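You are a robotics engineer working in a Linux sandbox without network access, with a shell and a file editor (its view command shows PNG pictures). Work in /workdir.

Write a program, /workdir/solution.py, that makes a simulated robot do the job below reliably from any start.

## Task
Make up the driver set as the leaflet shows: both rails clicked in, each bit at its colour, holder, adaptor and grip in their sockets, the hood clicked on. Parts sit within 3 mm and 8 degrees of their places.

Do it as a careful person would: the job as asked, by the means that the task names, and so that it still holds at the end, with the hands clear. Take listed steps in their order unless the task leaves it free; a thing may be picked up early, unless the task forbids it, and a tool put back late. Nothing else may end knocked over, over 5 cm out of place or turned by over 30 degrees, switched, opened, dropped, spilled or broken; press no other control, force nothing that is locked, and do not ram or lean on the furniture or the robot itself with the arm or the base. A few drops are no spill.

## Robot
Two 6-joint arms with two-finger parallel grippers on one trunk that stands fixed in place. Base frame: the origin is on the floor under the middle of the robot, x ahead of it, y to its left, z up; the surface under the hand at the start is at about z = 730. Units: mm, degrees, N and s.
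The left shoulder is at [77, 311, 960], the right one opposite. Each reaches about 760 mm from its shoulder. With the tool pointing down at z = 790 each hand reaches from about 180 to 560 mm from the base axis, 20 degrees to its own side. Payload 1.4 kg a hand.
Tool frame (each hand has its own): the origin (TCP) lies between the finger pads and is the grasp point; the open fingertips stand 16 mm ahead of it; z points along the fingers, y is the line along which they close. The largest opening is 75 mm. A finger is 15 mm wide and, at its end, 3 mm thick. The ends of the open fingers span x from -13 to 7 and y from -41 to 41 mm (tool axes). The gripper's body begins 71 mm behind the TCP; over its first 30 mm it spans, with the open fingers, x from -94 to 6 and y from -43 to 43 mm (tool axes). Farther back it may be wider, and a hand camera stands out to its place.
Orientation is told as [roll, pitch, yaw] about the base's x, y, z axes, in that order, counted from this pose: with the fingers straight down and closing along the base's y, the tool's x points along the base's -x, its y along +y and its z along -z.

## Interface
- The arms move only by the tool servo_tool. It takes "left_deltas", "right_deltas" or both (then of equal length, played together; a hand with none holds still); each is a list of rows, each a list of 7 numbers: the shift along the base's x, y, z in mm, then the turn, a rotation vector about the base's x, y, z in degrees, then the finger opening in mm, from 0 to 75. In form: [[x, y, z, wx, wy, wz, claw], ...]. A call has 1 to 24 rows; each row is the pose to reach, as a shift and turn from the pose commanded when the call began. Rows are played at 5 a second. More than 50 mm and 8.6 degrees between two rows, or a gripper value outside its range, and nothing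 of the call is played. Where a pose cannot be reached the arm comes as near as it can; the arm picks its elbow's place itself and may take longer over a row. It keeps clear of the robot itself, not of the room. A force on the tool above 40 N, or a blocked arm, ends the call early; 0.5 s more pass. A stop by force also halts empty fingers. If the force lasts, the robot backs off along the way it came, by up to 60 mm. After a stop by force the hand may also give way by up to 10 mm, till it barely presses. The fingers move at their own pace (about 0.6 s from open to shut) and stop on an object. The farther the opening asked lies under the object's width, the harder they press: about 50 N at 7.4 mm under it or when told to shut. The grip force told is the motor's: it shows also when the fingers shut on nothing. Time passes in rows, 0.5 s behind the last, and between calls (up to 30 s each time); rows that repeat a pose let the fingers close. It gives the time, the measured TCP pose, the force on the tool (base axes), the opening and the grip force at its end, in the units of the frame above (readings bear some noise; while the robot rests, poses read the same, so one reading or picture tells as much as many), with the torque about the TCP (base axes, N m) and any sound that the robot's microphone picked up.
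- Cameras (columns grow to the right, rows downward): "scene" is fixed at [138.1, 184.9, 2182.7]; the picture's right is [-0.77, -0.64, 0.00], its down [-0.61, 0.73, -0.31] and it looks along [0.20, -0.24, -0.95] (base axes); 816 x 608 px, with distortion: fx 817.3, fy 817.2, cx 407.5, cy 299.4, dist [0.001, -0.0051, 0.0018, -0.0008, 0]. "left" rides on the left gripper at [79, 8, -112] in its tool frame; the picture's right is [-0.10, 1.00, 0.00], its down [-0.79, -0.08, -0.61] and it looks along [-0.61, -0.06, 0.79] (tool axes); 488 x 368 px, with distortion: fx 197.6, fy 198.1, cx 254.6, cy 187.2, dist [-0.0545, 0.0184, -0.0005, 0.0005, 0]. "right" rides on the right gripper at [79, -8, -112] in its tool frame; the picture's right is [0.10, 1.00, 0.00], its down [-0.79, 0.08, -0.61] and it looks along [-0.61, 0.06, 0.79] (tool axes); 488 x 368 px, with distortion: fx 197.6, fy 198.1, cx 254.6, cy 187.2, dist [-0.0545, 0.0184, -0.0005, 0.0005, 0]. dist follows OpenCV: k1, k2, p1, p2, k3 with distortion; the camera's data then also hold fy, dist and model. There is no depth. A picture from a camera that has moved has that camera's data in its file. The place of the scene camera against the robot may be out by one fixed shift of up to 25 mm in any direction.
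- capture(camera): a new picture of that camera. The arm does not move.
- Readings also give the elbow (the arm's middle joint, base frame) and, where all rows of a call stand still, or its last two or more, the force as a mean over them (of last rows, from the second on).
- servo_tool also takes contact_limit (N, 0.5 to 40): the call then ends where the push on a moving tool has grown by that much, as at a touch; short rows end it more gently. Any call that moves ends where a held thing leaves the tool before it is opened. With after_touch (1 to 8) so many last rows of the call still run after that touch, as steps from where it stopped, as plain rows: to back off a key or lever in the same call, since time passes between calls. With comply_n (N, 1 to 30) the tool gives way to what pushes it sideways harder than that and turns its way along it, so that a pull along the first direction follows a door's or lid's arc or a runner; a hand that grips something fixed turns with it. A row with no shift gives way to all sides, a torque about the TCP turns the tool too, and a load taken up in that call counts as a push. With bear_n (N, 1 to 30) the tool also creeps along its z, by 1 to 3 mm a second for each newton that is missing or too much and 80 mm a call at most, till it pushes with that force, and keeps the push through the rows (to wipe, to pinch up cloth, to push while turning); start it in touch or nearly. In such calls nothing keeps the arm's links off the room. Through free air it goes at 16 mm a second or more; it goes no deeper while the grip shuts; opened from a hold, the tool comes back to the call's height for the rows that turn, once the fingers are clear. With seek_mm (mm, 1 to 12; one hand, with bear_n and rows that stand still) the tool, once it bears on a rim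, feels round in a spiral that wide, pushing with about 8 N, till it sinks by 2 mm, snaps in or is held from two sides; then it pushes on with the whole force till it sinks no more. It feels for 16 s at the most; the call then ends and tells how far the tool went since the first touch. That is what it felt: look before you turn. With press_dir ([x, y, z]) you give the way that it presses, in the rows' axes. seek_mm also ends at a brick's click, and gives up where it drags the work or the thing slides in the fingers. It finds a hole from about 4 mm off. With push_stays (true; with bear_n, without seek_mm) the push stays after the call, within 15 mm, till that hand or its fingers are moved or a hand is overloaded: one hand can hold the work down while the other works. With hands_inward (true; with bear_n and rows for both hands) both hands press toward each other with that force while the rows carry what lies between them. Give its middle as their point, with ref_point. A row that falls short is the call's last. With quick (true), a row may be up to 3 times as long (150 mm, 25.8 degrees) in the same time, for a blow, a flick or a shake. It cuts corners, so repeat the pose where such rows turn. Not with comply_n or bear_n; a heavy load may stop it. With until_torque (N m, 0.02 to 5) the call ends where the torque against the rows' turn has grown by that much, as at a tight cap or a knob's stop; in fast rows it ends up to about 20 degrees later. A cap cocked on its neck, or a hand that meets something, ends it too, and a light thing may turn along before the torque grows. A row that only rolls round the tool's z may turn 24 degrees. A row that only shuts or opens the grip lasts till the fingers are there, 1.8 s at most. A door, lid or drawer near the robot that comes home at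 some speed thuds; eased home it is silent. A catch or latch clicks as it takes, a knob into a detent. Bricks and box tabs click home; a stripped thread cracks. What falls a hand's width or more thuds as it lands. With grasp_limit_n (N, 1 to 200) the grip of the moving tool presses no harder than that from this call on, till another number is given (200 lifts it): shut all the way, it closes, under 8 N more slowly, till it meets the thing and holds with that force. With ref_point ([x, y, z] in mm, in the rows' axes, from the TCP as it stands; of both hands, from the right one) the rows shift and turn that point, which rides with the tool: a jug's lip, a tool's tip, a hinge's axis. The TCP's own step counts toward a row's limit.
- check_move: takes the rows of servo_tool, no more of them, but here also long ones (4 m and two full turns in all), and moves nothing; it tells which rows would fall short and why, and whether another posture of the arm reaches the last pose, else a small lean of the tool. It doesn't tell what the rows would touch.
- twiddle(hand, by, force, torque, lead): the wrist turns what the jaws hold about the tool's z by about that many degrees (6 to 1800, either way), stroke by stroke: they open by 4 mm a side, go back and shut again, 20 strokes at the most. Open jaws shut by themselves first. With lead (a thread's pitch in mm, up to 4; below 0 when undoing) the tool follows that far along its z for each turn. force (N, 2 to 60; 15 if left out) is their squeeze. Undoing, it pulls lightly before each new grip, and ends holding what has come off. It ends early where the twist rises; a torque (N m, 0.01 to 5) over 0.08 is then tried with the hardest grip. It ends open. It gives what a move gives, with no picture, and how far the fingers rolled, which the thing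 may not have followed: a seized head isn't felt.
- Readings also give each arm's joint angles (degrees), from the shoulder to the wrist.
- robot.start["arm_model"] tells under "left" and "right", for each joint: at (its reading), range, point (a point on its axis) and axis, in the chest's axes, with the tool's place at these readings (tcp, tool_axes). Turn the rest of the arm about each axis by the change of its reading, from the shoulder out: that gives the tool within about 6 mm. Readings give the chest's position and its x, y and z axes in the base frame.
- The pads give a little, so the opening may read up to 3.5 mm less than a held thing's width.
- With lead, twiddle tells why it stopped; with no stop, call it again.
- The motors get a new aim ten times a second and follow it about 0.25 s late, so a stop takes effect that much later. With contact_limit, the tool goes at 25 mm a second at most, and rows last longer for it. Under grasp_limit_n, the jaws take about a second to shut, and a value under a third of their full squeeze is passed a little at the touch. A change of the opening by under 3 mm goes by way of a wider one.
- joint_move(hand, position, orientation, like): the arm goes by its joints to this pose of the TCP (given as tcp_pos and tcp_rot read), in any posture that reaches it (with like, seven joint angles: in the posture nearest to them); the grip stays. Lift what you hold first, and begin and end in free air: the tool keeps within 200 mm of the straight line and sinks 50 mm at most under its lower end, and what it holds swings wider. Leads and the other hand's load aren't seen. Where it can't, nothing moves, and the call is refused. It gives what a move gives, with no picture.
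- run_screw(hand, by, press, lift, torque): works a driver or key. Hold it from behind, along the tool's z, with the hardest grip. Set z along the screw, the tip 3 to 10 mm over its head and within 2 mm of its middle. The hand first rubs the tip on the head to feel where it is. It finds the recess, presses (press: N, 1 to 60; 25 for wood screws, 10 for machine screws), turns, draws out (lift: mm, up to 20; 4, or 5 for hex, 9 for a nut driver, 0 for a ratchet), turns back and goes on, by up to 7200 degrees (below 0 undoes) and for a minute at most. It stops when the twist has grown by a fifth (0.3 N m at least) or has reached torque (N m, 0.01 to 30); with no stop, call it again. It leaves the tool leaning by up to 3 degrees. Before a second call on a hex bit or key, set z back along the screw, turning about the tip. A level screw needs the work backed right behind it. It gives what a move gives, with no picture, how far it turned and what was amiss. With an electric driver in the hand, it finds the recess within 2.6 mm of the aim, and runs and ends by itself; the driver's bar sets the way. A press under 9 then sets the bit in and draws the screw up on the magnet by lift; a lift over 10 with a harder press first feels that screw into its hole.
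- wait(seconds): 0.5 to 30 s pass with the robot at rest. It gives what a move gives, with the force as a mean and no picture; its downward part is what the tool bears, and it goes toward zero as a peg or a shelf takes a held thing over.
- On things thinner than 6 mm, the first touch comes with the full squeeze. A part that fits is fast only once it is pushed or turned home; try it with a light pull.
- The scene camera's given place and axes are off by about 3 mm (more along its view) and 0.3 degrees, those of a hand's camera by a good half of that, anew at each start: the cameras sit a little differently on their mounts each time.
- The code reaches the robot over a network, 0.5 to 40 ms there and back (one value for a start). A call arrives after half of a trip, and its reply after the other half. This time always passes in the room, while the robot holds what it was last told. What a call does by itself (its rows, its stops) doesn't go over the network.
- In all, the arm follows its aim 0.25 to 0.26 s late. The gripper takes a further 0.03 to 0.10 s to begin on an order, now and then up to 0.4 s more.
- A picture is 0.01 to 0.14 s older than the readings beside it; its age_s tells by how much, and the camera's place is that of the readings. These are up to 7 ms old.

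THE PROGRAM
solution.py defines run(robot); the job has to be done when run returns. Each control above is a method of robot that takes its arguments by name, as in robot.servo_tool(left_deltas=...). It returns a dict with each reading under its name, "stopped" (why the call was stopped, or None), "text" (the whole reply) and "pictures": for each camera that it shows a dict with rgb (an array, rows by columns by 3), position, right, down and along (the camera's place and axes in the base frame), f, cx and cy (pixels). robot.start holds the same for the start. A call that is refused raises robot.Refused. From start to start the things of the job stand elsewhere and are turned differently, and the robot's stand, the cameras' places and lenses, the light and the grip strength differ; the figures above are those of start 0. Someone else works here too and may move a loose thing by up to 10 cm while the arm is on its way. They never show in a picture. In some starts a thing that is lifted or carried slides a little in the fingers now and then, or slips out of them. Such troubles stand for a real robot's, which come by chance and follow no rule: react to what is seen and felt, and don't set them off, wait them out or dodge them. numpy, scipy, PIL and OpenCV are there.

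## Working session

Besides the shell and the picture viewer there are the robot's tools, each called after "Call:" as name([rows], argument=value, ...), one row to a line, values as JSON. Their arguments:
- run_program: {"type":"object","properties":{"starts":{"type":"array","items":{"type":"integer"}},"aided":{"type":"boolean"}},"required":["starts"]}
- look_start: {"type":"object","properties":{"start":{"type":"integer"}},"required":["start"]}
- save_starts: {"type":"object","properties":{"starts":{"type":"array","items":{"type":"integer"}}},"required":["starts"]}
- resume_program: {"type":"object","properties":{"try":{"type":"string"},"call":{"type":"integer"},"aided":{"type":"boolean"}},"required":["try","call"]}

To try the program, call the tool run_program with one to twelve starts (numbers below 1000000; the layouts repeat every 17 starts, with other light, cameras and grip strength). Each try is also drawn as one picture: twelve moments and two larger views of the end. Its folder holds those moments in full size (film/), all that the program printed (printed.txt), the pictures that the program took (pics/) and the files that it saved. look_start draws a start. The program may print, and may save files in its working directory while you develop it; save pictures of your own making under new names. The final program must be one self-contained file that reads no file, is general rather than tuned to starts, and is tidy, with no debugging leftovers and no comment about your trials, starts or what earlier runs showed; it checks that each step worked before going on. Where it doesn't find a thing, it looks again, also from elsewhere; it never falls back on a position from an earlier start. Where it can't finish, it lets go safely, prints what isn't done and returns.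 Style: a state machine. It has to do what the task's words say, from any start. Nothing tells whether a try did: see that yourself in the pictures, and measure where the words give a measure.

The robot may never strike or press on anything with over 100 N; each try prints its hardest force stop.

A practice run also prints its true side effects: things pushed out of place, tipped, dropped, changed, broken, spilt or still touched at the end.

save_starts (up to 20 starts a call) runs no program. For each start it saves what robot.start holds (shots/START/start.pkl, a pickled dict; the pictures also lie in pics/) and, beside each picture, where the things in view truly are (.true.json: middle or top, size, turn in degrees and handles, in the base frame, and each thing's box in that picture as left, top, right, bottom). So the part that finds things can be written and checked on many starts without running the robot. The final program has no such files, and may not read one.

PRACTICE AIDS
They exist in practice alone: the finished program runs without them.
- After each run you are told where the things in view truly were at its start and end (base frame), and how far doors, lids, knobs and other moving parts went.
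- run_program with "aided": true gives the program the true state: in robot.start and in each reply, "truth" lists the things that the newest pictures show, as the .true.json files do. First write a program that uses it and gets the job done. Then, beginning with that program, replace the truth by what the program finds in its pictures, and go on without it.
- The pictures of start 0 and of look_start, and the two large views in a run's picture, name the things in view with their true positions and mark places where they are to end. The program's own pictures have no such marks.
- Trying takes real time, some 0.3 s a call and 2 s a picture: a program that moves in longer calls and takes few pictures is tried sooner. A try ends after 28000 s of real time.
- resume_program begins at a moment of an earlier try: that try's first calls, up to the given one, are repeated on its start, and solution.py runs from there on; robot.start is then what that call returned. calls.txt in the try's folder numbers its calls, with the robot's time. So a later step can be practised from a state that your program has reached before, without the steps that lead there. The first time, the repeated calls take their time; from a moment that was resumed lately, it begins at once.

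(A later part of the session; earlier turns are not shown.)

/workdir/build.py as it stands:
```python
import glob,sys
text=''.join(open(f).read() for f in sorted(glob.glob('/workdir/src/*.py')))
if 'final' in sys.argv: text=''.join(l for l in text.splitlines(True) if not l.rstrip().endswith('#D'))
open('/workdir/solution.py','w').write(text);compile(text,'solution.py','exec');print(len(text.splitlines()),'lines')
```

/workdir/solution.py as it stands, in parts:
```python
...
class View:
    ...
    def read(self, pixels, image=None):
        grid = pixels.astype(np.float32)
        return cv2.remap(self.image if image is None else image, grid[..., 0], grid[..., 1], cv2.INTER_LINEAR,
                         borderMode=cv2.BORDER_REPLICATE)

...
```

```bash
cd /workdir; cat src/90_job.py
```

```text
# ---------------------------------------------------------------------------------------------
# The job, as a state machine: each state is a method that returns the next state.
# ---------------------------------------------------------------------------------------------

State = enum.Enum("State", "LOCATE CHOOSE SURVEY FIND EXAMINE APPROACH DRAW_IN GRASP CARRY LINE_UP SLIP_IN "
                           "CLICK_IN BACK_OFF SET_DOWN LET_GO RECOVER INSPECT FINISH DONE")

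SURVEY = [(10, 230), (140, 80), (140, -100), (-20, -140), (110, -290), (-60, -320)]     # points on the board
TOUR = [(x, y) for x in (-140, 30, 200) for y in range(-420, 421, 140)]
OUTSKIRTS = [(200, 0), (30, -380)]                                          # what the survey shows worst
GRASP_WEIGHTS = np.diag([0.7, 0.7, 0.7, 0.25, 0.25, 0.15])                  # how much each kind of error matters
HOVER = 3.0                                                                 # over a rim, while lining up
PROBES = [(0.3, 0), (1.6, 0), (-1.1, 0), (0.3, 0), (0.3, 1.2), (0.3, -1.2), (3, 0), (-2.6, 0)]     # along the pads, across
MOST_TRIES, MOST_STATES = 16, 900
GRACE = 20                                  # states for putting a part down and getting clear, when giving up
PRESENT, SEATED = 0.2, 2.8                  # how plainly a part has to show in its seat, and how near to it


class Job:
    def __init__(self, robot):
        self.robot, self.bench = robot, Bench()
        self.hands = Hands(robot, self.bench)
        self.parts, self.hood = self.bench.parts, self.bench.parts[-1]
        self.part = self.arm = self.grasp_row = self.stroke = self.way = None
        self.final = self.inspected = self.in_seat = False
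        self.probe = self.states = 0
        self.sights = collections.deque()   # what is still to be looked at: point, height, roll

    def run(self):
        state, grace = State.LOCATE, GRACE
        while state is not State.DONE and grace > 0:
            self.states += 1
            grace -= self.giving_up
            log(state.name, self.part and self.part.name, self.arm and self.arm.side)  #D
            try:
                state = getattr(self, state.name.lower())()
            except (Setback, self.robot.Refused) as trouble:
                log("SETBACK", trouble)  #D
                state = State.RECOVER
            if halt(): break  #D
        undone = [part.name for part in self.parts if not part.seated]
        print("Not in place: " + ", ".join(undone) if undone else "The set is made up.")

    @property
    def giving_up(self):
        return self.states > MOST_STATES or any(part.tries > MOST_TRIES and not part.seated for part in self.parts)

    def planner(self):
        return Planner(self.bench, self.hands.arms, self.part)

    def locate(self):
        """Finds the board from afar, by whichever camera shows it."""
        for camera in ("scene", "left", "right") * 2:
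            if self.bench.locate(View(self.robot.capture(camera=camera)["pictures"][camera])):
                self.sights.extend((self.bench.on_board(x, y), 105, 0) for x, y in SURVEY)
                return State.CHOOSE
        return State.DONE

    def choose(self):
        """Takes up the next part in the leaflet's order, once it is known where everything is."""
        self.parts[:] = [part for part in self.parts if part.seated or part.tries <= MOST_TRIES - 2 or not VAR.get('drops') or log("SKIP", part.name)]  #D
        waiting = [part for part in self.parts if not part.seated]
        if not waiting or self.giving_up:
            return State.FINISH
        if self.sights:
            return State.SURVEY
        lost = [part for part in waiting if not part.found and not part.searches]
        self.part = self.bench.sought = (lost + waiting)[0]
        if not self.part.found:
            return State.FIND
        if isinstance(self.part, Rail) and self.part.unread:
            return State.EXAMINE
        return State.INSPECT if self.part is self.hood and not self.inspected else State.APPROACH

    def survey(self):
        """Looks at the next stretch of the bench from near by."""
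        self.hands.look_at(*self.sights.popleft())
        if self.part is not None and self.part.found:
            self.sights.clear()
            self.part.searches = 0
        return State.CHOOSE

    def find(self):
        """Plans a search for the part: where it was last, around there, and then all over the table."""
        part, bench = self.part, self.bench
        last = part.lost_at if part.frame is None else part.centre
        if last is None:
            points = [bench.on_board(x, y) for x, y in OUTSKIRTS[::1 if isinstance(part, Rail) else -1] + SURVEY]
        else:
            points = [np.r_[last[:2], bench.top] + turn(EZ * 90 * k) @ (55, 55, 0) * (k > 0) for k in range(5)]
        points += sorted((bench.on_board(x, y) for x, y in TOUR), key=lambda point: length(point - points[0]))
        height, roll = ((100, 15), (95, -65), (125, -20), (95, 65))[part.finds % 4]
        self.sights.extend((point, height, roll) for point in points)
        part.tries += 1 + 4 * (part.searches > 0)
        part.searches, part.finds = part.searches + 1, part.finds + 1
        return State.SURVEY

    def examine(self):
        """Looks at a rail whose holes have not shown from several sides, to tell which way up it lies."""
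        rail = self.part
        for roll in (0, 65, -65):
            if rail.found and rail.unread:
                self.hands.look_at(rail.centre, 90, roll)
        return State.APPROACH if rail.found else State.CHOOSE

    def approach(self):
        """Brings a hand over the part and makes sure that it is still there and can be taken as planned."""
        part = self.part
        part.tries += 1
        planner = self.planner()
        self.stroke = planner.stroke()
        if self.stroke is not None:
            return State.DRAW_IN
        choice = planner.pick()
        if choice is None:
            part.found = False
            return State.CHOOSE
        self.arm, self.grasp_row = choice
        tool, width, _, self.final, _ = self.grasp_row
        planned = part.frame
        log("  pick", self.arm.side, describe(part.frame @ tool), self.final, self.arm.solve(part.frame @ tool)[1])  #D
        self.hands.travel(self.arm, opened(planned @ tool, PICK_GAP), width + 2 * PICK_GAP)
        self.bench.look(self.arm)
        if not part.found or length(step_between(planned, part.frame)) > 14:
            return State.CHOOSE
        lifted = shifted(part.frame, EZ)[None]
        free = np.isfinite(self.planner().costs(self.arm, lifted, Grasps([self.grasp_row]), PICK_GAP)).all()
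        return State.GRASP if free else State.CHOOSE

    def draw_in(self):
        """Draws a part that lies far off nearer, with the shut fingers hooked behind it."""
        self.arm, tool, shift = self.stroke
        arm, part, planned = self.arm, self.part, self.part.frame
        log("  stroke", arm.side, describe(part.frame @ tool), shift, arm.solve(part.frame @ tool)[1])  #D

        def goal():
            return shifted(part.frame @ tool, (HOOK + 4) * EZ)

        self.hands.travel(arm, goal(), 0)
        self.bench.look(arm)
        if part.found and length(step_between(planned, part.frame)) < 14:
            part.strokes += 1
            self.hands.descend(arm, goal())
            self.hands.align(arm, goal, np.zeros(3), GRASP_WEIGHTS, 0.7, 2)
            end = shifted(part.frame @ tool, shift - EZ * length(shift) / 12)      # a hand that draws back rises
            arm.move([part.frame @ tool, end], CREEPING)
            log("  drawn", step_between(end, arm.true))  #D
            part.rivals = [(frame, False, 0) for frame in (shifted(part.frame, shift), part.frame)]
            part.frame = part.rivals[0][0]
            self.hands.rise(arm)
            self.bench.look(arm)
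        return State.CHOOSE

    def grasp(self):
        """Shuts the jaws on the part and lifts it."""
        arm, part, (tool, width, *_) = self.arm, self.part, self.grasp_row
        part.misses.append((arm.side, tool))

        def goal(back=0.0):
            ready = opened(part.frame @ tool, PICK_GAP)
            return shifted(ready, back * upward(ready))

        points = hand_at(goal()[None], [arm.claw])[0]
        on_floor = (points[:, 2] - self.bench.ground.under(points)).min() < 1.5
        stand_off = RUN_IN * abs(goal()[2, 1]) * on_floor       # sloping jaws come to the floor short of the part
        self.hands.descend(arm, goal(stand_off))
        if self.hands.align(arm, lambda: goal(stand_off), np.zeros(3), GRASP_WEIGHTS, 0.5, 3) > 3:
            raise Setback("the hand did not get to the part")
        closing = step_between(goal(), part.frame @ tool)
        if on_floor:
            self.hands.feel_floor(arm, goal()[:3, 3] - 0.6 * closing[:3] * (1, 1, 0))
        if length(closing) > 2:
            arm.press(arm.true[:3, 3], closing, FLOOR_PUSH * on_floor, width)
        arm.set_claw(0)
        if on_floor:
            off, along = arm.true[:3, 3] - (part.frame @ tool)[:3, 3], unit(np.cross(arm.true[:3, 1], EZ))
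            part.frame = shifted(part.frame, off - along * (along @ off))
        self.check_kind()
        held = inverse(arm.true) @ part.frame
        by_edges = arm.opening > part.width + 0.6
        part.frame = part.anchor = shifted(held, -EY * carry(held, part.middle)) if by_edges else part.squared(held)
        part.set_held(True)
        part.askew, arm.load, self.probe = False, part, 0
        log("  shut", arm.opening, part.frame[:3, 3])  #D
        self.check_load()
        self.hands.rise(arm)
        self.check_load()
        self.bench.look(arm)
        log("  lifted", arm.opening)  #D
        part.misses.pop()
        return State.CARRY

    def check_kind(self):
        """Tells from the width between the jaws whether they have the part, and which way round."""
        arm, part = self.arm, self.part
        if isinstance(part, Rail):
            if arm.opening > part.width:
                raise Setback("the jaws hold the rail by its edges")
            part.turn_right(lambda frame: abs(part.breadth(inverse(arm.true) @ frame) - arm.opening - 1) < 1)
        elif part.lead_in and arm.opening > part.width - 0.95 and not part.refuted_at(part.centre):
            part.refuted.append(part.centre)
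            for peg in self.bench.lying():
                peg.found = peg.seated or not peg.lead_in or (peg.keyed and peg is not part)
            raise Setback("the jaws have something wider")

    def check_load(self):
        arm, part = self.arm, self.arm.load
        if arm.opening < part.breadth(part.frame) - 6:
            part.lost_at, part.frame, arm.load = arm.true[:3, 3], None, None
            part.found = part.keyed = False
            part.set_held(False)
            raise Setback("the jaws are empty")

    def carry(self):
        """Takes the part over its seat, or over a place where it can be taken anew."""
        arm, part = self.arm, self.part
        self.way = self.planner().delivery(arm, self.final and not self.giving_up)
        if self.way is None:
            raise Setback("there is no room for the part")
        planned = part.frame
        log("  way", self.way.cost, "seat" if self.way.rest is None else carry(inverse(self.bench.board.frame), self.way.rest[:3, 3]), describe(self.way.release @ inverse(planned)), arm.solve(self.way.release @ inverse(planned))[1])  #D
        self.hands.travel(arm, self.way.release @ inverse(planned))
        self.check_load()
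        placed = self.bench.look(arm)
        if length(step_between(planned, part.frame)) > 3.5:
            return State.CARRY
        if self.way.rest is not None:
            return State.SET_DOWN
        if not placed:
            raise Setback("the picture does not show the case")
        self.hands.descend(arm, self.over_rim(HOVER + 1))
        return State.LINE_UP

    def seat(self):
        """Where the held part is aimed: at its seat, or a little beside it once it has missed."""
        along, across = PROBES[self.probe]
        heading = turn(EZ * azimuth(self.arm.true[:, 1]))
        return shifted(self.bench.nearest_seat(self.part, self.way.release), heading @ (across, along, 0))

    def to_go(self):
        """The step from where the held part is to its seat."""
        return step_between(self.arm.true @ self.part.frame, self.seat())

    def slant(self):
        """The way up from the seat along the arc on which the shoulder lowers the part, for each mm of height."""
        swing = self.arm.swing(self.seat()[:3, 3])
        return swing / swing[2]

    def over_rim(self, height=HOVER):
        return shifted(self.seat(), EZ * self.part.entry + self.slant() * height) @ inverse(self.part.frame)

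    def line_up(self):
        """Brings the part's foot just over the rim of its place and dips it in."""
        arm, part = self.arm, self.part
        weights = np.diag(part.weights)
        weights[:2, 2] = -part.weights[:2] * self.slant()[:2]
        if self.hands.align(arm, self.over_rim, part.frame[:3, 3], weights, 0.22, 3) > 2.5:
            raise Setback("the part did not get over its place")
        arm.heard = ""
        arm.dip(self.seat()[:3, 3], -self.to_go()[2] - part.entry + 2.5)
        log("  dip ->", -self.to_go())  #D
        return State.SLIP_IN if isinstance(part, Peg) else State.CLICK_IN

    def push(self, down, force, twist=0.0):
        """Pushes the held part down its seat's axis and tells how high over the seat it is then."""
        arm, part, step = self.arm, self.part, self.to_go().clip(-0.8, 0.8)
        step[2], step[5] = -down, step[5] if isinstance(part, Block) else twist
        arm.press((arm.true @ part.frame)[:3, 3], step, force)
        self.check_load()
        self.bench.look(arm, survey=False)
        log("  push", down, force, twist, "->", -self.to_go(), arm.force, arm.heard)  #D
        return -self.to_go()[2]

    def slip_in(self):
        """Lets a round part into its hole; a six-sided foot that sticks at the start is twisted till it drops."""
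        part = self.part
        height = self.push(5, 2)
        twists = self.planner().twists(self.arm) if part.lead_in else []
        while part.entry - 1 > height > part.entry / 2:
            before, height = height, self.push(min(height, 6), 3)
            while height > max(before - 2.5, part.entry / 2):
                if not twists:
                    return State.BACK_OFF
                height = self.push(2, 3, twists.pop(0))
        if height > part.entry / 2:
            return State.BACK_OFF
        for force in (3, 6):
            if height > 1.5:
                height = self.push(height + 0.5, force)
        self.in_seat = True
        return State.LET_GO

    def click_in(self):
        """Presses a rail or the hood ever harder till it clicks, rocking it if it doesn't."""
        arm, part = self.arm, self.part
        height = self.push(-self.to_go()[2] + 0.5, 2)
        if height > 3.5 and "snap" not in arm.heard:
            height = self.push(2, 3)
        for force, along in ((6, 0), (10, 0), (15, 0), (21, 0), (27, 0), (20, 0.15), (20, -0.15), (30, 0)):
            if "snap" in arm.heard or height > 3.5:
                break
            arm.press(carry(arm.true @ part.frame, (along * part.size[0], 0, 0)), np.zeros(6), force)
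            log("  press", force, along, arm.force, arm.heard)  #D
        self.in_seat = "snap" in arm.heard
        return State.LET_GO if self.in_seat else State.BACK_OFF

    def back_off(self):
        """Lifts a part that did not go in, to try a little beside. When all of that fails it is taken anew."""
        arm = self.arm
        arm.relax()
        arm.move([shifted(arm.true, EZ * max(self.to_go()[2] + self.part.entry + HOVER + 1, 3))], CREEPING)
        self.check_load()
        self.probe = (self.probe + 1) % len(PROBES)
        if not self.probe:
            self.final = False
            raise Setback("the part does not go in")
        return State.LINE_UP if self.probe % 3 else State.CARRY

    def set_down(self):
        """Stands the part on open ground, from where it is taken anew."""
        arm, part = self.arm, self.part

        def goal():
            return shifted(self.way.release, 1.5 * EZ) @ inverse(part.frame)

        self.hands.descend(arm, goal())
        self.hands.align(arm, goal, part.frame[:3, 3], np.diag([0.2, 0.2, 0.3, 0.6, 0.6, 0.1]), 0.4, 2)
        low = carry(arm.true @ part.frame, part.shape.cloud)[:, 2].min() - self.bench.ground.under(self.way.rest[:3, 3])
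        arm.press(arm.true[:3, 3], (0, 0, -low - 0.5, 0, 0, 0), 1)
        return State.LET_GO

    def let_go(self):
        """Opens the jaws, draws the hand back and looks whether the part has stayed."""
        arm, part = self.arm, self.part
        arm.relax()
        frame, claw = arm.true @ part.frame, part.breadth(part.frame) + 2 * LEAVE_GAP
        part.seated = part.found = self.in_seat
        part.frame = frame if part.seated else pose(np.r_[frame[:2, 3], self.way.rest[2, 3]], self.way.rest[:3, :3])
        part.set_held(False)
        part.misses, part.rivals, arm.load, self.in_seat = [], [(part.frame, False, 0)], None, False
        if isinstance(part, Rail):
            part.clues = [(part.frame[:3, 2], 0.5)]
        arm.set_claw(claw)
        if abs(arm.true[2, 1]) > 0.7:       # the lower finger slides out level from under a part that tips
            arm.move([shifted(arm.true, 14 * unit(upward(arm.true) * (1, 1, 0)))], CREEPING)
        self.hands.rise(arm)
        if self.bench.look(arm) and part.seated and isinstance(part, Peg):
            for told in self.bench.check_seats(arm, [part]).values():
                if told[0] < PRESENT or length(told[1:]) > SEATED:
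                    return State.INSPECT
        return State.CHOOSE

    def recover(self):
        """Gets the hands back into free air after a setback, and finds out whether the part is still held."""
        if self.part is not None and not self.sights:
            self.part.tries += 1
        for arm in self.hands.arms:
            if arm.adrift:
                arm.reset_aim(shifted(arm.true, 3 * EZ))
            if arm.load is not None:
                arm.set_claw(0)
                self.check_load()
            elif not arm.parked and self.part is not None:
                arm.set_claw(max(arm.claw, self.part.width + 2 * LEAVE_GAP))
            self.hands.rise(arm)
        if self.arm is None or self.arm.load is None:
            return State.CHOOSE
        self.final = self.final and self.part.tries % 4 != 0
        self.bench.look(self.arm)
        return State.CARRY

    def inspect(self):
        """Looks the set over from three places. What is missing or stands proud has to be done again."""
        pegs = [part for part in self.parts if isinstance(part, Peg)]
        verdicts = collections.defaultdict(list)
        for y in (60, 0, -60):
            arm = self.hands.look_at(self.bench.on_board(0, y), 95)
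            for part, told in self.bench.check_seats(arm, [peg for peg in pegs if peg.seated]).items() if arm else []:
                verdicts[part].append(told)
        for part, told in verdicts.items():
            shows, *off = np.median(told, axis=0)
            part.found = shows > PRESENT
            part.seated = part.found and length(off) < SEATED
            part.frame = shifted(part.frame, off)
        self.inspected = all(part.seated for part in pegs)
        return State.CHOOSE

    def finish(self):
        """Leaves both hands empty and clear of the bench."""
        for arm in self.hands.arms:
            self.hands.park(arm)
        return State.DONE


def run(robot):
    robot = wrap(robot)  #D
    Job(robot).run()
    finish()  #D
def describe(T): return "l%d t%d" % (np.degrees(np.arctan2(-T[2, 0], -T[2, 2])), np.degrees(np.arcsin(T[2, 1])))  #D
```

```bash
cd /workdir; cat src/70_plan.py src/80_hands.py
```

```text
# ---------------------------------------------------------------------------------------------
# Planning: which hand takes a part how, and where it is put down if it has to be taken anew.
# ---------------------------------------------------------------------------------------------

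PICK_GAP, LEAVE_GAP = 6.5, 3.5              # how far each finger stands off a part
DETOUR, DEAD_END = 6.0, 200.0               # the cost of putting a part down, and of not getting on from there
DRAWING, HOOK = 5.0, 6.0                    # the cost of drawing a part nearer, and how deep fingers hook behind it
NEAREST_FLOOR = 290.0                       # nothing is put down nearer to the robot than this

Way = collections.namedtuple("Way", "cost arm grasp release rest")     # rest is None if it ends in the seat


class Planner:
    """Plans for one part among the things as they stand now."""

    def __init__(self, bench, arms, part):
        self.bench, self.arms, self.part = bench, arms, part
        self.relief = bench.relief(without=part)

    def costs(self, arm, frames, grasps, gap):
        """How awkward it is to hold the part at each frame (rows) by each grasp (columns)."""
        tools = frames[:, None] @ grasps.tools
        out = np.full(tools.shape[:2], np.inf)
        rows, columns = np.nonzero(tools[..., 2, 2] < -0.35)
        tools = tools[rows, columns]
        room = arm.solve(tools)[1] if len(tools) else np.zeros(0)
        rows, columns, tools, room = (values[room > 0] for values in (rows, columns, tools, room))
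        lean = np.degrees(np.arctan2(-tools[:, 2, 0], -tools[:, 2, 2]))
        cost = 5 * (1 - room / 42).clip(0) ** 2 + 8 * (1 - room / 13).clip(0) ** 2 + ((lean - 18) / 28) ** 2
        for some in np.array_split(np.arange(len(tools)), len(tools) // 3000 + 1):
            points = hand_at(opened(tools[some], gap), np.minimum(grasps.widths[columns[some]] + 2 * gap, WIDE_OPEN))
            free = ~self.relief.touches(points, HAND_GRADES).any(1)
            some, near = some[free], self.relief.touches(points[free], HAND_GRADES + 1).sum(1)
            out[rows[some], columns[some]] = cost[some] + 0.5 * np.sqrt(near)
        return out

    def seat_costs(self, arm, grasps):
        """The seats (rows) by each grasp. A foot whose turn is not known needs room to be twisted."""
        seats = self.bench.seat_of(self.part) @ self.part.seats()
        out = np.full((len(seats), len(grasps.rows)), np.inf)
        if grasps.final.any():
            out[:, grasps.final] = self.costs(arm, seats, grasps.only(grasps.final), LEAVE_GAP)
        if self.part.lead_in and not self.part.keyed:
            out = 0.6 * out + 0.4 * np.maximum(np.roll(out, 1, 0), np.roll(out, -1, 0))
        return out

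    def floors(self, rest):
        """Level poses on open ground at which the part has room to rest like this."""
        outline = carry(rest, self.part.shape.cloud)[:, :2]
        low, high = outline.min(0) - 8, outline.max(0) + 8
        spots = lattice(range(-170, 171, 34), range(-340, 341, 40), [0])
        spots[spots[:, 0] < BOARD_X[0], 2] = -BOARD_THICK
        frames = self.bench.board.frame @ level_poses(spots, range(0, 360, 30))
        patch = lattice(*(np.linspace(a, b, int((b - a) / 5) + 2) for a, b in zip(low, high)), [0])
        rise = self.relief.under(carry_each(frames, patch)) - frames[:, 2:3, 3]
        frames = frames[(np.abs(rise) < 1).all(1) & (frames[:, 0, 3] > NEAREST_FLOOR)]
        central = self.bench.on_board(0, 0) * (0.8, 0.5, 1)
        return frames[np.argsort(np.linalg.norm(frames[:, :3, 3] - central, axis=1), kind="stable")[:420]]

    def detours(self, firsts, stages, regrasps):
        """Poses to let the part go at, how it rests then, and for each arm's grasps the cost of all that follows."""
        floors = [self.floors(rest) for rest, _ in stages]
        rests, releases = (np.concatenate([floor @ stage[k] for floor, stage in zip(floors, stages)]) for k in (0, 1))
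        releases = shifted(releases, EZ)
        extra = DETOUR + 4 * np.abs(rests - releases)[:, :3, :3].max((1, 2))
        plain = self.part.grasps.only(self.part.grasps.plain)
        takes = {arm: self.costs(arm, rests, plain, PICK_GAP) + plain.costs for arm in self.arms}
        puts = {arm: self.costs(arm, releases, plain, LEAVE_GAP) for arm in self.arms if regrasps > 1}
        ahead = {arm: self.seat_costs(arm, plain).min(0) for arm in self.arms}
        for _ in range(regrasps):
            left = extra + np.min([(takes[arm] + ahead[arm]).min(1, initial=DEAD_END) for arm in self.arms], axis=0)
            ahead = {arm: np.minimum(ahead[arm], (puts[arm] + left[:, None]).min(0)) for arm in puts}
        return releases, rests, {arm: self.costs(arm, releases, grasps, LEAVE_GAP) + left[:, None]
                                 for arm, grasps in firsts.items()}

    def best_way(self, firsts, spent, stages):
        """The cheapest way into the seat that begins with one of these grasps."""
        best, level = None, [stage for stage in stages if stage[0][2, 2] > 0.9] or stages
        for regrasps, good_enough in ((0, DETOUR + 5), (1, 2 * DETOUR + 14), (3, 0)):
            if regrasps:
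                releases, rests, tables = self.detours(firsts, level if regrasps == 1 else stages, regrasps)
            else:
                releases = self.bench.seat_of(self.part) @ self.part.seats()
                rests, tables = [None] * len(releases), {arm: self.seat_costs(arm, firsts[arm]) for arm in firsts}
            for arm, table in tables.items():
                total = table + spent[arm]
                if total.min(initial=np.inf) < (best.cost if best else np.inf):
                    row, column = np.unravel_index(total.argmin(), total.shape)
                    best = Way(total.min(), arm, column, releases[row], rests[row])
            if best and best.cost < good_enough:
                break
        return best

    def pick(self):
        """The arm and the grasp with which to take the part from where it rests, if there are any."""
        grasps, choices, firsts, spent = self.part.grasps, {}, {}, {}
        for arm in self.arms:
            cost = self.costs(arm, self.part.frame[None], grasps, PICK_GAP)[0] + grasps.costs + arm.parked * 0.7
            for side, tool in self.part.misses:
                cost += 3 * (side == arm.side) * (np.abs(grasps.tools - tool)[:, :3, :3].max((1, 2)) < 0.25)
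            chosen = np.isfinite(cost) & (np.argsort(np.argsort(cost)) < 200)
            if chosen.any():
                choices[arm], spent[arm] = grasps.only(chosen).rows, cost[chosen]
                firsts[arm] = Grasps(self.part.held_by(row[0], row[3]) for row in choices[arm])
        way = self.best_way(firsts, spent, self.part.stages()) if firsts else None
        self.way = way  #D
        return way and (way.arm, choices[way.arm][way.grasp])

    def pick_costs(self, frames):
        """How awkward it is at best to take the part from each of these poses."""
        grasps = self.part.grasps
        return np.min([(self.costs(arm, frames, grasps, PICK_GAP) + grasps.costs).min(1) for arm in self.arms], axis=0)

    def stroke(self):
        """How shut fingers, hooked behind a lying part, draw it to where it is far easier to take:
        the arm, its pose on the part and the shift."""
        part, best = self.part, None
        hold, along = part.lie()
        if part.askew or abs(along[2]) > 0.5:
            return None
        bar = self.pick_costs(part.frame[None])[0] + 2 * len(part.misses) - DRAWING * (1 + part.strokes)
        skin, across = carry(part.frame, part.shape.skin), unit(np.cross(along, EZ))
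        away = across * np.sign(across[0])
        edge = np.r_[hold[:2], skin[:, 2].max()] + away * ((skin - hold) @ away).max()

        def is_free(shift):
            under = self.relief.under(np.vstack([part.centre, skin]) + np.linspace(0, shift, 40)[:, None])
            return np.abs(np.r_[under[:, 0], under.max()] - skin[:, 2].min()).max() < 2

        shifts = np.array(list(filter(is_free, -np.outer((10, 16, 25, 45, 70, 95, 120), away))) if bar > 2 else [])
        if not len(shifts):
            return None
        paths = shifted(np.tile(part.frame, (5, len(shifts), 1, 1)), np.linspace(0 * shifts, shifts, 5))
        ahead = self.pick_costs(paths[-1]) + np.linalg.norm(shifts, axis=1) / 70
        for arm, lean, roll in itertools.product(self.arms, range(46, 63, 4), (90, -90)):
            axes, tip = tool_axes(azimuth(away), lean, roll), edge + away * (HOOK * np.tan(np.radians(lean)) + 3)
            tool = pose(tip - HOOK * EZ - axes @ (0, -np.sign(axes[2, 1]) * TIP_THICK, TIP), axes)
            touch = Grasps([(inverse(part.frame) @ tool, 0.0, 0.0, False, False)])
            on_the_way = self.costs(arm, np.concatenate(paths), touch, 0.0).reshape(5, -1).max(0)
            total = ahead + 0.3 * on_the_way + (lean / 45) ** 2
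            if total.min() < bar:
                bar, best = total.min(), (arm, touch.tools[0], shifts[total.argmin()])
        return best

    def delivery(self, arm, final):
        """Where to take the part that this arm holds. If all else fails, it is laid down as it hangs."""
        part, hanging = self.part, pose(axes=(arm.true @ self.part.frame)[:3, :3])
        firsts = {arm: Grasps([(inverse(part.frame), part.breadth(part.frame), 0.0, final, False)])}
        hand = hand_at(hanging @ firsts[arm].tools, [arm.opening + 2 * LEAVE_GAP])[0] - 4 * EZ
        hanging[2, 3] = -np.vstack([hand, carry(hanging, part.shape.cloud)])[:, 2].min()
        return (self.best_way(firsts, {arm: 0.0}, part.stages())
                or self.best_way(firsts, {arm: 0.0}, [(hanging, hanging)]))

    def twists(self, arm):
        """Steps by which the held part can be twisted in its hole: first the way with more room, then back."""
        frame, angles = arm.true @ self.part.frame, np.arange(8, 57, 8)
        grasp = Grasps([(inverse(self.part.frame), self.part.width, 0.0, True, False)])
        rooms = []
        for sense in (1, -1):
            frames = frame @ level_poses([(0, 0, 0)], sense * angles)
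            rooms.append((int(np.cumprod(np.isfinite(self.costs(arm, frames, grasp, 0.0)[:, 0])).sum()), sense))
        (less, _), (more, sense) = sorted(rooms)
        return [8 * sense] * more + [-8 * sense] * (more + min(less, 7 - more))


# ---------------------------------------------------------------------------------------------
# Moves over the bench. One hand works at a time; the other waits at its own side.
# ---------------------------------------------------------------------------------------------

LEVEL = 80.0                                # over the board: higher than any part stands
FLOOR_PUSH = 4.0                            # keeps a fingertip on the floor
RUN_IN = 18.0                               # the last stretch to a grasp, which runs between the pads


class Hands:
    def __init__(self, robot, bench):
        self.bench = bench
        self.arms = [Arm(robot, "left"), Arm(robot, "right")]

    def lack(self, arm, tools):
        """How much higher the hand would have to be at each pose to pass over everything with its load."""
        points = hand_at(tools, [WIDE_OPEN if arm.load is None else arm.opening])
        if arm.load is not None:
            points = np.concatenate([points, carry_each(tools @ arm.load.frame, arm.load.shape.cloud)], axis=1)
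        ground = self.bench.ground
        floor = np.maximum(ground.grades[(3, *ground.cells(points))], self.bench.top + LEVEL)
        return (floor - points[..., 2]).max(1).clip(0)

    def way_out(self, arm, tool):
        """The poses by which a hand leaves this one for free air, if it isn't there yet."""
        if self.lack(arm, tool[None])[0] < 8:
            return [tool]
        clear = shifted(tool, RUN_IN * (upward(tool) if arm.load is None else EZ))
        return [clear, shifted(clear, EZ * self.lack(arm, clear[None])[0])]

    def rise(self, arm):
        way = self.way_out(arm, arm.true)
        if len(way) > 1:
            arm.move(way, RISING)

    def descend(self, arm, tool):
        clear, over = (self.way_out(arm, tool) * 2)[:2]
        arm.move([shifted(clear, EZ * max(over[2, 3] - clear[2, 3] - 14, 0)), clear, tool], SINKING)

    def travel(self, arm, tool, claw=None):
        """Takes a hand through free air to above this pose."""
        for other in self.arms:
            if other is not arm:
                self.park(other)
        self.cross(arm, self.way_out(arm, tool)[-1], claw)

    def cross(self, arm, goal, claw):
        self.rise(arm)
        first, last = arm.solve(np.array([arm.true, goal]))[0]
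        between = np.linspace(first, last, int(np.abs(last - first).max() / 10) + 3)
        frames = shifted(arm.chain.forward(between), arm.sag.shift)
        lack = self.lack(arm, frames)
        lack = np.maximum(lack[1:-1], 0.6 * np.maximum(lack[2:], lack[:-2]))
        arm.move(list(shifted(frames[1:-1], np.outer(lack, EZ))) + [goal], CROSSING, claw)

    def park(self, arm):
        if not arm.parked:
            heading = np.copysign(30, arm.chain.shoulder[1])
            place = arm.chain.shoulder * (1, 1, 0) + turn(EZ * heading) @ (270, 0, self.bench.top + 210)
            self.cross(arm, pose(place, tool_axes(heading, 0)), None if arm.load else WIDE_OPEN)
            arm.parked = True

    def look_at(self, point, height=105.0, roll=0.0):
        """Looks at a point with the hand that does so best, from as steep as can be. Tells which it was."""
        options = []
        for arm, lean, beyond in itertools.product(self.arms, (12, 22, 32, 42), (25, -15, -60, -110)):
            heading = azimuth(point - arm.chain.shoulder)
            axes = tool_axes(heading, lean, roll)
            tool = pose(point + axes[:, 2] * height / axes[2, 2] + turn(EZ * heading) @ EX * beyond, axes)
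            cost = lean - 0.4 * beyond + 6 * arm.parked + length(point - arm.chain.shoulder) / 15
            options.append((cost + 20 * max(25 - arm.solve(self.way_out(arm, tool)[-1])[1], 0), arm, tool))
        _, arm, tool = min(options, key=lambda option: option[0])
        self.travel(arm, tool, WIDE_OPEN)
        if not arm.calibrated:
            self.bench.calibrate(arm)
        return arm if self.bench.look(arm) else None

    @staticmethod
    def feel_floor(arm, place):
        """Lowers the hand till a fingertip bears on the floor, and slides it along there to this place."""
        for _ in range(5):
            height = arm.true[2, 3]
            arm.press(arm.true[:3, 3], (0, 0, min(place[2] - height - 1, -2.5), 0, 0, 0), FLOOR_PUSH)
            log("  floor", arm.true[2, 3] - height, arm.true[2, 3] - place[2], arm.force)  #D
            if arm.true[2, 3] > height - 1.5:
                break
        slide = (place - arm.true[:3, 3])[:2]
        if length(slide) > 2:
            arm.press(arm.true[:3, 3], np.r_[slide, 0, 0, 0, 0], FLOOR_PUSH)

    def align(self, arm, goal, point, weights, near, looks):
        """Looks and trims till a point of the tool is where the goal has it. Tells how far off it may still be."""
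        for _ in range(looks):
            self.bench.look(arm, survey=False)
            tip, wish = carry(arm.true, point), step_between(arm.true, goal())
            wish[:3] = carry(goal(), point) - tip
            log("  align", wish, length(weights @ wish))  #D
            left = arm.trim(tip, wish, weights, near)
            if length(weights @ wish) < 5 * near:
                break
        return left
```

```bash
cd /workdir; cat src/60_bench.py; cat dev/hooks.py
```

```text
# ---------------------------------------------------------------------------------------------
# The bench: what is known of the things on the table, kept up to date by looking.
# ---------------------------------------------------------------------------------------------

BOARD_TOP = 740.0
CASE_PLAY = np.array([0.15, 0.15, 0.01, 0.01, 0.01, 0.06])      # how far each may have moved since the last look
SEAT_PLAY = np.array([0.3, 0.3, 0.1, 0.1, 0.1, 0.3])
ASKEW_PLAY = np.array([1.0, 1.0, 1.0, 2.0, 2.0, 2.0])


def held_play(arm, down, across, swing):
    """Weights for the pose of a held part, which can slide between the pads and swing about them."""
    fall = -upward(arm.true) @ arm.true[:3, :3]
    lever = np.radians(np.cross(EY, arm.load.anchor[:3, 3] - 8 * EZ))
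    ways = np.array([np.r_[fall, 0, 0, 0] * down, np.r_[np.cross(EY, fall), 0, 0, 0] * across, np.r_[lever, EY] * swing])
    return np.linalg.inv(ways.T @ ways + np.diag([0.05, 0.25, 0.05, 0.25, 0.05, 0.25]) ** 2)


class Bench:
    def __init__(self):
        self.parts = set_of_parts()
        self.board, self.case = Body(board_shape(), None), Body(case_shape(), None, CASE_PLAY)
        self.leaflet = Body(leaflet_shape(), None, used=False)
        self.view = self.ground = self.sought = None

    def locate(self, view):
        """Finds the board, with the case on it, and the leaflet behind it in a view from afar."""
        outline = Body(Shape(self.board.shape.pieces + self.case.shape.pieces[:9]), pose((500, -50, BOARD_TOP)))
        places = lattice(range(380, 620, 6), range(-260, 200, 6), [BOARD_TOP])
        sweep(view, [outline], outline, level_poses(places, range(-4, 5, 2)), 3.0)
        outline.play = np.array([5, 5, 5, 0.1, 0.1, 1])
        search(view, [outline], outline)
        outline.play = np.array([15, 15, 15, 0.3, 0.3, 1])
        fit([view], [outline], (4.0, 2.0, 1.5))
        log("board", outline.frame[:3, 3], outline.match)  #D
        if outline.match < 0.3:
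            return False
        level = level_poses([(*outline.frame[:2, 3], BOARD_TOP)], [azimuth(outline.frame[:, 0])])[0]
        view.frame = level @ inverse(outline.frame) @ view.frame
        self.board.frame = self.case.frame = level

        both = [Body(outline.shape, level, used=False), Body(self.leaflet.shape, level @ pose((230, 0, -BOARD_THICK)))]
        places = lattice(range(190, 300, 4), range(-150, 150, 4), [-BOARD_THICK])
        sweep(view, both, both[1], level @ level_poses(places, range(-10, 11, 2)), 2.0)
        both[1].play = np.array([5, 5, 0.1, 0.1, 3, 2])
        fit([view], both, (4.0, 2.0, 1.5))
        self.leaflet.frame = both[1].frame
        self.ground = Relief(self.board, [self.board, self.case, self.leaflet])
        log("leaflet", step_between(level, self.leaflet.frame), both[1].match)  #D
        return True

    @property
    def top(self):
        return self.board.frame[2, 3]

    def on_board(self, x, y, z=0.0):
        return carry(self.board.frame, (x, y, z))

    def lying(self):
        """The parts whose places are known and that no hand holds."""
        return [part for part in self.parts if part.found and not part.on_hand]

    def relief(self, without=None):
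        """All that a hand could run into. A part that went missing may still be where it was."""
        parts = [part for part in self.parts if part.frame is not None and not part.on_hand and part is not without]
        return Relief(self.board, [self.board, self.case, self.leaflet] + parts)

    def seat_of(self, part):
        """Where a part's foot belongs. A bit's seat goes with its rail."""
        seat = self.case.frame @ part.seat
        if part.rail is not None and part.rail.seated:
            seat = part.rail.frame @ inverse(self.nearest_seat(part.rail, part.rail.frame)) @ seat
        return seat

    def nearest_seat(self, part, frame):
        """The part's seat, turned so that it is most like this pose."""
        seats = self.seat_of(part) @ part.seats()
        return seats[(seats[:, :3, 0] @ frame[:3, 0]).argmax()]

    def bodies(self, arm):
        """The bodies that this hand's camera can meet, each with its play, and the poses that some are tied to."""
        ties = {}
        for part in self.lying():
            part.used = not part.seated or isinstance(part, Block)
            if not part.seated:
                part.play = ASKEW_PLAY if part.askew else part.resting_play(part.frame, 1.0, 2.0)
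            elif part.used:
                part.play, ties[part] = SEAT_PLAY, self.nearest_seat(part, part.frame)
            else:
                part.play, part.frame = None, self.seat_of(part)
        held = [] if arm.load is None else [arm.load]
        for part in held:
            part.used, part.play, ties[part] = True, held_play(arm, 0.15, 0.08, 0.1), part.anchor
        opening = max([arm.opening] + [part.breadth(part.frame) for part in held])
        fingers = Body(finger_shape(opening), np.eye(4), on_hand=True, used=False)
        return [self.board, self.case, self.leaflet, fingers] + self.lying() + held, ties

    def calibrate(self, arm):
        """Finds out from the fingers, open and half shut, how the camera sits on the hand."""
        frame, play = np.eye(4), np.array([1.8, 1.5, 1.8, 0.2, 0.2, 0.2])
        for claw in (20, WIDE_OPEN):
            arm.set_claw(claw)
            view, fingers = arm.picture(), Body(finger_shape(arm.opening), frame, play, on_hand=True)
            view.play = None
            fit([view], [fingers, self.board.backdrop(), self.case.backdrop(), self.leaflet], (4.0, 2.0, 1.5))
            frame, play = fingers.frame, np.linalg.inv(fingers.spread)
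        arm.mount, arm.calibrated = inverse(frame) @ arm.mount, True
        log("calib", arm.side, step_between(np.eye(4), frame), fingers.match)  #D

    def look(self, arm, survey=True):
        """Takes a picture and learns from it where the hand is and, in a survey, what has changed."""
        view = self.view = arm.picture()
        bodies, ties = self.bodies(arm)
        placed = self.place(view, bodies, ties, (8.0,) * survey + (4.0, 2.0, 1.5))
        shot(arm, view, bodies, placed)  #D
        if placed:
            arm.learn(view)
        elif self.sought in self.lying() and not self.sought.seated:
            self.sought.play = self.sought.resting_play(self.sought.frame, 3.0, 3.0)
            fit([view.fixed()], [body.backdrop() for body in bodies if body is not self.sought] + [self.sought])
        if survey and arm.load is not None and arm.load.lead is not None:
            self.read_ends(view, bodies, arm.load)
        if arm.load is not None and (survey or (isinstance(arm.load, Peg) and not arm.bias.any())):
            self.follow_slide(view, bodies, arm, 0.1 if survey else 0.2)
        if survey and placed:
            self.take_stock(view, arm)
            for part in self.lying():
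                if isinstance(part, Rail) and not part.seated:
                    self.read_faces(view, self.bodies(arm)[0], part)
                elif part is self.sought and part.lead is not None and part.frame[2, 2] < 0.9:
                    self.read_ends(view, self.bodies(arm)[0], part)
        return placed

    def place(self, view, bodies, ties, reaches):
        """Fits the view, searching ever more widely, till the board and the case are seen where they should be."""
        before, play = {item: item.frame for item in [view] + bodies}, view.play
        unsure = np.trace(np.linalg.inv(play)[:3, :3]) > 12
        for attempt, wider in enumerate((1, 1, 2, 2, 3)):
            if attempt or unsure:
                view.play = play / wider ** 2
                search(view, bodies, view, (6.0, 4.0, 2.5, 1.5) if attempt else (4.0, 2.5, 1.5), attempt)
            view.play = play
            fit([view], bodies, reaches, {**before, **ties})
            seen = self.board.seen + self.case.seen
            view.match = (self.board.seen * self.board.match + self.case.seen * self.case.match) / max(seen, 1e-6)
            view.attempt, view.seen = attempt, seen  #D
            if view.match > 0.46 and seen > 8:
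                return True
            for item, frame in before.items():
                item.frame = frame
        return False

    @staticmethod
    def follow_slide(view, bodies, arm, margin):
        """Finds a held part anew if it has slid between the pads: straight down, or a long one also along them
        and swinging. The new pose has to fit better by the margin."""
        part, up = arm.load, upward(arm.true) @ arm.true[:3, :3]
        small, down, any_way = ((2, 2, 2), 0), ((6, 0.1, 0.1), 0), ((8, 0.2 + part.span / 100, 7), 0.05)
        for spreads, more in (down,) if isinstance(part, Peg) else (small, down, any_way):
            trial = Body(part.shape, part.anchor, held_play(arm, *spreads), on_hand=True)
            scene = [body.backdrop() for body in bodies if body is not part] + [trial]
            if spreads[0] < 3:
                fit([view.fixed()], scene, (4.0,), {trial: part.anchor})
            elif part.match < 0.7:
                search(view, scene, trial, (2.5, 1.5))
            fit([view.fixed()], scene, (2.5, 1.5), {trial: part.anchor})
            rise = up @ (carry(trial.frame, part.middle) - carry(part.anchor, part.middle))
            can_be = rise < (2.5 if isinstance(part, Peg) else 6) and carry(trial.frame, part.shape.cloud)[:, 2].min() < TIP - 2
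            if (can_be and trial.match > max(part.match + margin + more, 0.45)
                    and trial.seen * trial.match > part.seen * part.match + 1.5):
                log("slid", part.name, step_between(part.anchor, trial.frame), part.match, trial.match, part.seen, trial.seen)  #D
                part.frame = part.anchor = trial.frame
                part.seen, part.match = trial.seen, trial.match
            if part.match > 0.75:
                break

    def take_stock(self, view, arm):
        """Looks for the parts that are missing, and anew for those that do not fit where they were."""
        near = [part for part in self.lying() if not part.seated and part.seen > 12
                and length(part.centre - view.camera[:3, 3]) < SIGHT - 30]
        doubted = [part for part in near if part.match < 0.3
                   or (isinstance(part, Block) and part.seen > 60 and (part.match < 0.6 or part is self.sought))]
        missing = doubted + [part for part in self.parts if not part.found]
        for part in doubted:
            log("doubt", part.name, part.seen, part.match)  #D
            part.found = False
        if not missing:
            return
        finder = Finder(view.fixed(), self.bodies(arm)[0], self.ground)
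        for part, trial in finder.assign(missing, self.sought):
            moved = np.inf if part.frame is None else length(carry(trial.frame, part.middle) - part.centre)
            if part in doubted and moved > 10 and trial.match < part.match + 0.1:
                continue
            stayed = moved < 5 and trial.frame[2, 2] * part.frame[2, 2] > 0.9
            if stayed and isinstance(part, Peg):
                trial.frame = pose(trial.frame[:3, 3], part.frame[:3, :3])
            elif isinstance(part, Peg) and (moved > 5 or trial.frame[:3, 2] @ part.frame[:3, 2] < 0.9):
                part.lead = 0.0 if trial.frame[2, 2] < 0.9 else None
            if isinstance(part, Block):
                trial.frame = part.like_before(trial.frame)
            if moved > 30 and isinstance(part, Rail):
                part.clues = []
            part.keyed = trial.in_hole or (stayed and part.keyed)
            part.frame, part.askew, part.rivals, part.found = trial.frame, trial.askew, trial.rivals, True
            part.match = trial.match
            log("found", part.name, carry(inverse(self.board.frame), part.centre), part.frame[2, :3], trial.colour, trial.match, trial.askew, part.keyed)  #D
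        for part in doubted:
            if not part.found and part.match > 0.3:
                part.found = all(length(other.centre - part.centre) > 30 for other in self.lying()
                                 if other.name == part.name)

    @staticmethod
    def read_ends(view, bodies, peg):
        """Turns a peg that has fallen over end for end once it has fitted the pictures better that way round."""
        trials = [Body(peg.shape, frame, np.array([1, 1, 1, 1, 1, 1.0]), peg.on_hand)
                  for frame in (peg.frame, peg.frame @ peg.reverse)]
        for trial in trials:
            fit([view.fixed()], [body.backdrop() for body in bodies if body is not peg] + [trial], (2.5, 1.5))
        if min(trial.seen for trial in trials) > 12:
            peg.lead += trials[0].match - trials[1].match
        log("ends", peg.name, peg.lead, trials[0].match, trials[1].match, trials[0].seen, trials[1].seen)  #D
        if peg.lead < 0:
            peg.lead, peg.frame, peg.match, peg.rivals = -peg.lead, peg.frame @ peg.reverse, trials[1].match, []
            peg.anchor = peg.frame

    @staticmethod
    def read_faces(view, bodies, rail):
        """Notes which of the rail's faces that are in plain sight have holes, and which have none."""
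        others = [body for body in bodies if body is not rail]
        for frame in rail.doubles(rail.frame) if rail.match > 0.5 else []:
            rows = carry(inverse(view.camera) @ frame, rail.ROW + lattice(range(-8, 9, 2), (-2, 0, 2), [0])[:, None])
            pixels, row = view.pixels(rows), rows[len(rows) // 2]
            facing = -unit(row.mean(0)) @ view.camera[:3, :3].T @ frame[:3, 2]
            if facing > 0.4 and length(row.mean(0)) < SIGHT + 50 and view.inside(pixels).all() and (
                    view.cast(others, view.pixels(row))[1] > row[:, 2] - 3).all():
                steps = np.diff(np.log(view.read(pixels).mean(2) + 10)) * (1, -1, 1, -1, 1, -1)
                contrast = np.abs(np.median(steps, axis=1)).max()
                rail.clues.append((frame[:3, 2], 3 if contrast > 0.35 else -1))
                if rail.votes([frame])[0] < 4: log("face", frame[:3, 2], facing, contrast)  #D
        rail.turn_right()

    def check_seats(self, arm, parts):
        """What the last view tells of each of these seated parts that it shows: how plainly its colours are there,
        and by what step it is off its seat."""
        view, bodies, told = self.view.fixed(), self.bodies(arm)[0], {}
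        gain = colour_gain(view, bodies)
        for part in parts:
            others = [body.backdrop() for body in bodies if body is not part]
            trial = Body(part.shape, part.frame, np.array([1, 1, 3, 2, 2, 2]))
            fit([view], others + [trial], (4.0, 2.0, 1.5))
            if trial.seen > 12:
                told[part] = np.r_[presence(view, others, trial, gain), carry(trial.frame, part.middle) - part.centre]
                log("check", part.name, told[part], trial.seen, trial.match)  #D
        return told
import pickle,os,time,numpy as np
from rig import Rig,Replay,Resumed
VAR=eval(open('/workdir/dev/var.txt').read())
S=dict(out=None,rig=None,shots=None,t0=time.time(),quiet=False)
def fmt(a):
    if isinstance(a,np.ndarray): return '['+' '.join('%.1f'%x if abs(x)>=1.5 else '%.2f'%x for x in a.ravel())+']'
    if isinstance(a,(float,np.floating)): return '%.2f'%a
    return str(a)
LIMIT=eval(open('/workdir/dev/limit.txt').read())
def halt():
    if S['out'] is None: return False
    r=S['rig'];return S.get('setbacks',0)>=LIMIT['setbacks'] or r.n>LIMIT['calls'] or time.time()-S['t0']>LIMIT['real'] or os.path.exists('/workdir/STOP')
def log(*a):
    if a and a[0]=='SETBACK': S['setbacks']=S.get('setbacks',0)+1
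    if a and a[0] in('GRASP','CARRY','LINE_UP','SET_DOWN','RECOVER','CHOOSE'): S['state'],S['part'],S['moves']=a[0],a[1],0
    if a and a[0]=='  shut': S['state']='LIFT'
    if a and a[0]=='  way': S['state']='CROSS'
    if a and a[0]=='  look' and S.get('state')=='CROSS': S['state']='DOWN'
    if S['quiet']: return
    r=S['rig'];line=('%d '%r.n if r else '')+' '.join(fmt(x) for x in a)
    if S['out']: print(line,file=S['out'],flush=True)
    else: print(line)
def wrap(robot):
    if isinstance(robot,Replay): S['rig']=robot;return robot
    if robot.start.get('t',0)>1 or 'arm_model' not in robot.start: robot=Resumed(robot,*VAR['resume'])
    if VAR.get('drops'): robot=Dropper(robot)
    S['rig']=Rig(robot);S['out']=open('out.txt','w');S['shots']=open('shots.pkl','wb');return S['rig']
def shot(arm,view,bodies,placed):
    if S['out'] or S.get('verbose'): log('  look',arm.side[0],'LOST' if not placed else '','m',view.match,'n',int(view.seen),'a',view.attempt,('held %.2f'%arm.load.match) if arm.load is not None else '',truth(arm,view,bodies))
    if S['shots']:
        pickle.dump(dict(n=S['rig'].n,side=arm.side,frame=view.frame,mount=view.mount,opening=arm.opening,placed=placed,prior=arm.true,fixed=[b.frame for b in bodies[:3]],parts=[(b.name,b.frame,b.on_hand,b.used,b.seen,b.match) for b in bodies[4:]]),S['shots']);S['shots'].flush()
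def finish(): log('END cpu %.0f real %.0f'%(time.process_time(),time.time()-S['t0']))

TN={'rail':'bit rail','holder':'silver bit holder','adaptor':'gold socket adaptor','grip':'stubby grip','hood':'clear hood'}
def truth(arm,view,bodies):
    T=getattr(S['rig'],'last',{}).get('truth') or [];p=arm.load
    for t in T:
        if t['name']=='driver set board': S['board']=np.array(t['centre'])-(40,0,2)
    if p is None or 'board' not in S: return ''
    f=view.frame@p.frame;c=f[:3,:3]@p.middle+f[:3,3]-bodies[0].frame[:3,3];c=bodies[0].frame[:3,:3].T@c+S['board']
    E=[(np.array(t['centre'])-c,t) for t in T if t['name']==TN.get(p.name,p.name.replace(' bit',' collar bit'))]
    if not E: return ''
    e,t=min(E,key=lambda x:np.linalg.norm(x[0]));return 'TRUE-EST '+fmt(e)+' tilt %s/%.0f'%(t.get('tilt',0),np.degrees(np.arccos(min(f[2,2],1))))

class Dropper:
    "lets parts fall on purpose, to try the recovery"
    def __init__(s,robot):
        s.robot=robot;s.start=robot.start;s.Refused=robot.Refused
        r=np.random.default_rng(int(abs(robot.start['pictures']['scene']['rgb'].sum()))+VAR.get('seed',0));s.plan={}
        for n in ['rail']+[c+' bit' for c in 'red orange yellow green blue purple pink white'.split()]+['holder','adaptor','grip','hood']:
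            if r.random()<VAR['drops'].get(n,VAR['drops']['bit'] if 'bit' in n else 0): s.plan[n]=(r.choice(['LIFT','CROSS','DOWN'],p=[.25,.35,.4]),r.uniform(.55,1) if n else 0,r.random())
    def __getattr__(s,name):
        if name.startswith('__'): raise AttributeError(name)
        def call(**kw):
            p=s.plan.get(S.get('part'))
            if name=='servo_tool' and p and p[0]==S.get('state'):
                key=list(kw)[0];rows=kw[key];side=key[:-7]
                if len(rows)>=7:
                    del s.plan[S['part']];k=int((len(rows)-3)*(p[1] if p[0]=='LIFT' else p[2]*(.75 if p[0]=='DOWN' else 1)))
                    w=min(75,(58 if S['part']=='hood' else 20)+14)
                    o=dict(s.robot.servo_tool(**{key:rows[:k+1]+[r[:6]+[w] for r in rows[k+1:k+3]]+[rows[min(k+2,len(rows)-1)][:6]+[c] for c in(w,0,0)]}))
                    o['stopped']='dropped on purpose';log('DROP',S['part'],p[0],np.array(o[side+'_tcp_pos']));return o
            return getattr(s.robot,name)(**kw)
        return call
```

```bash
cd /workdir; ls STOP 2>/dev/null; python3 build.py; python3 -c "import ast;ast.parse(open('solution.py').read())"; cp -r src src_v028
```

```text
2470 lines
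```

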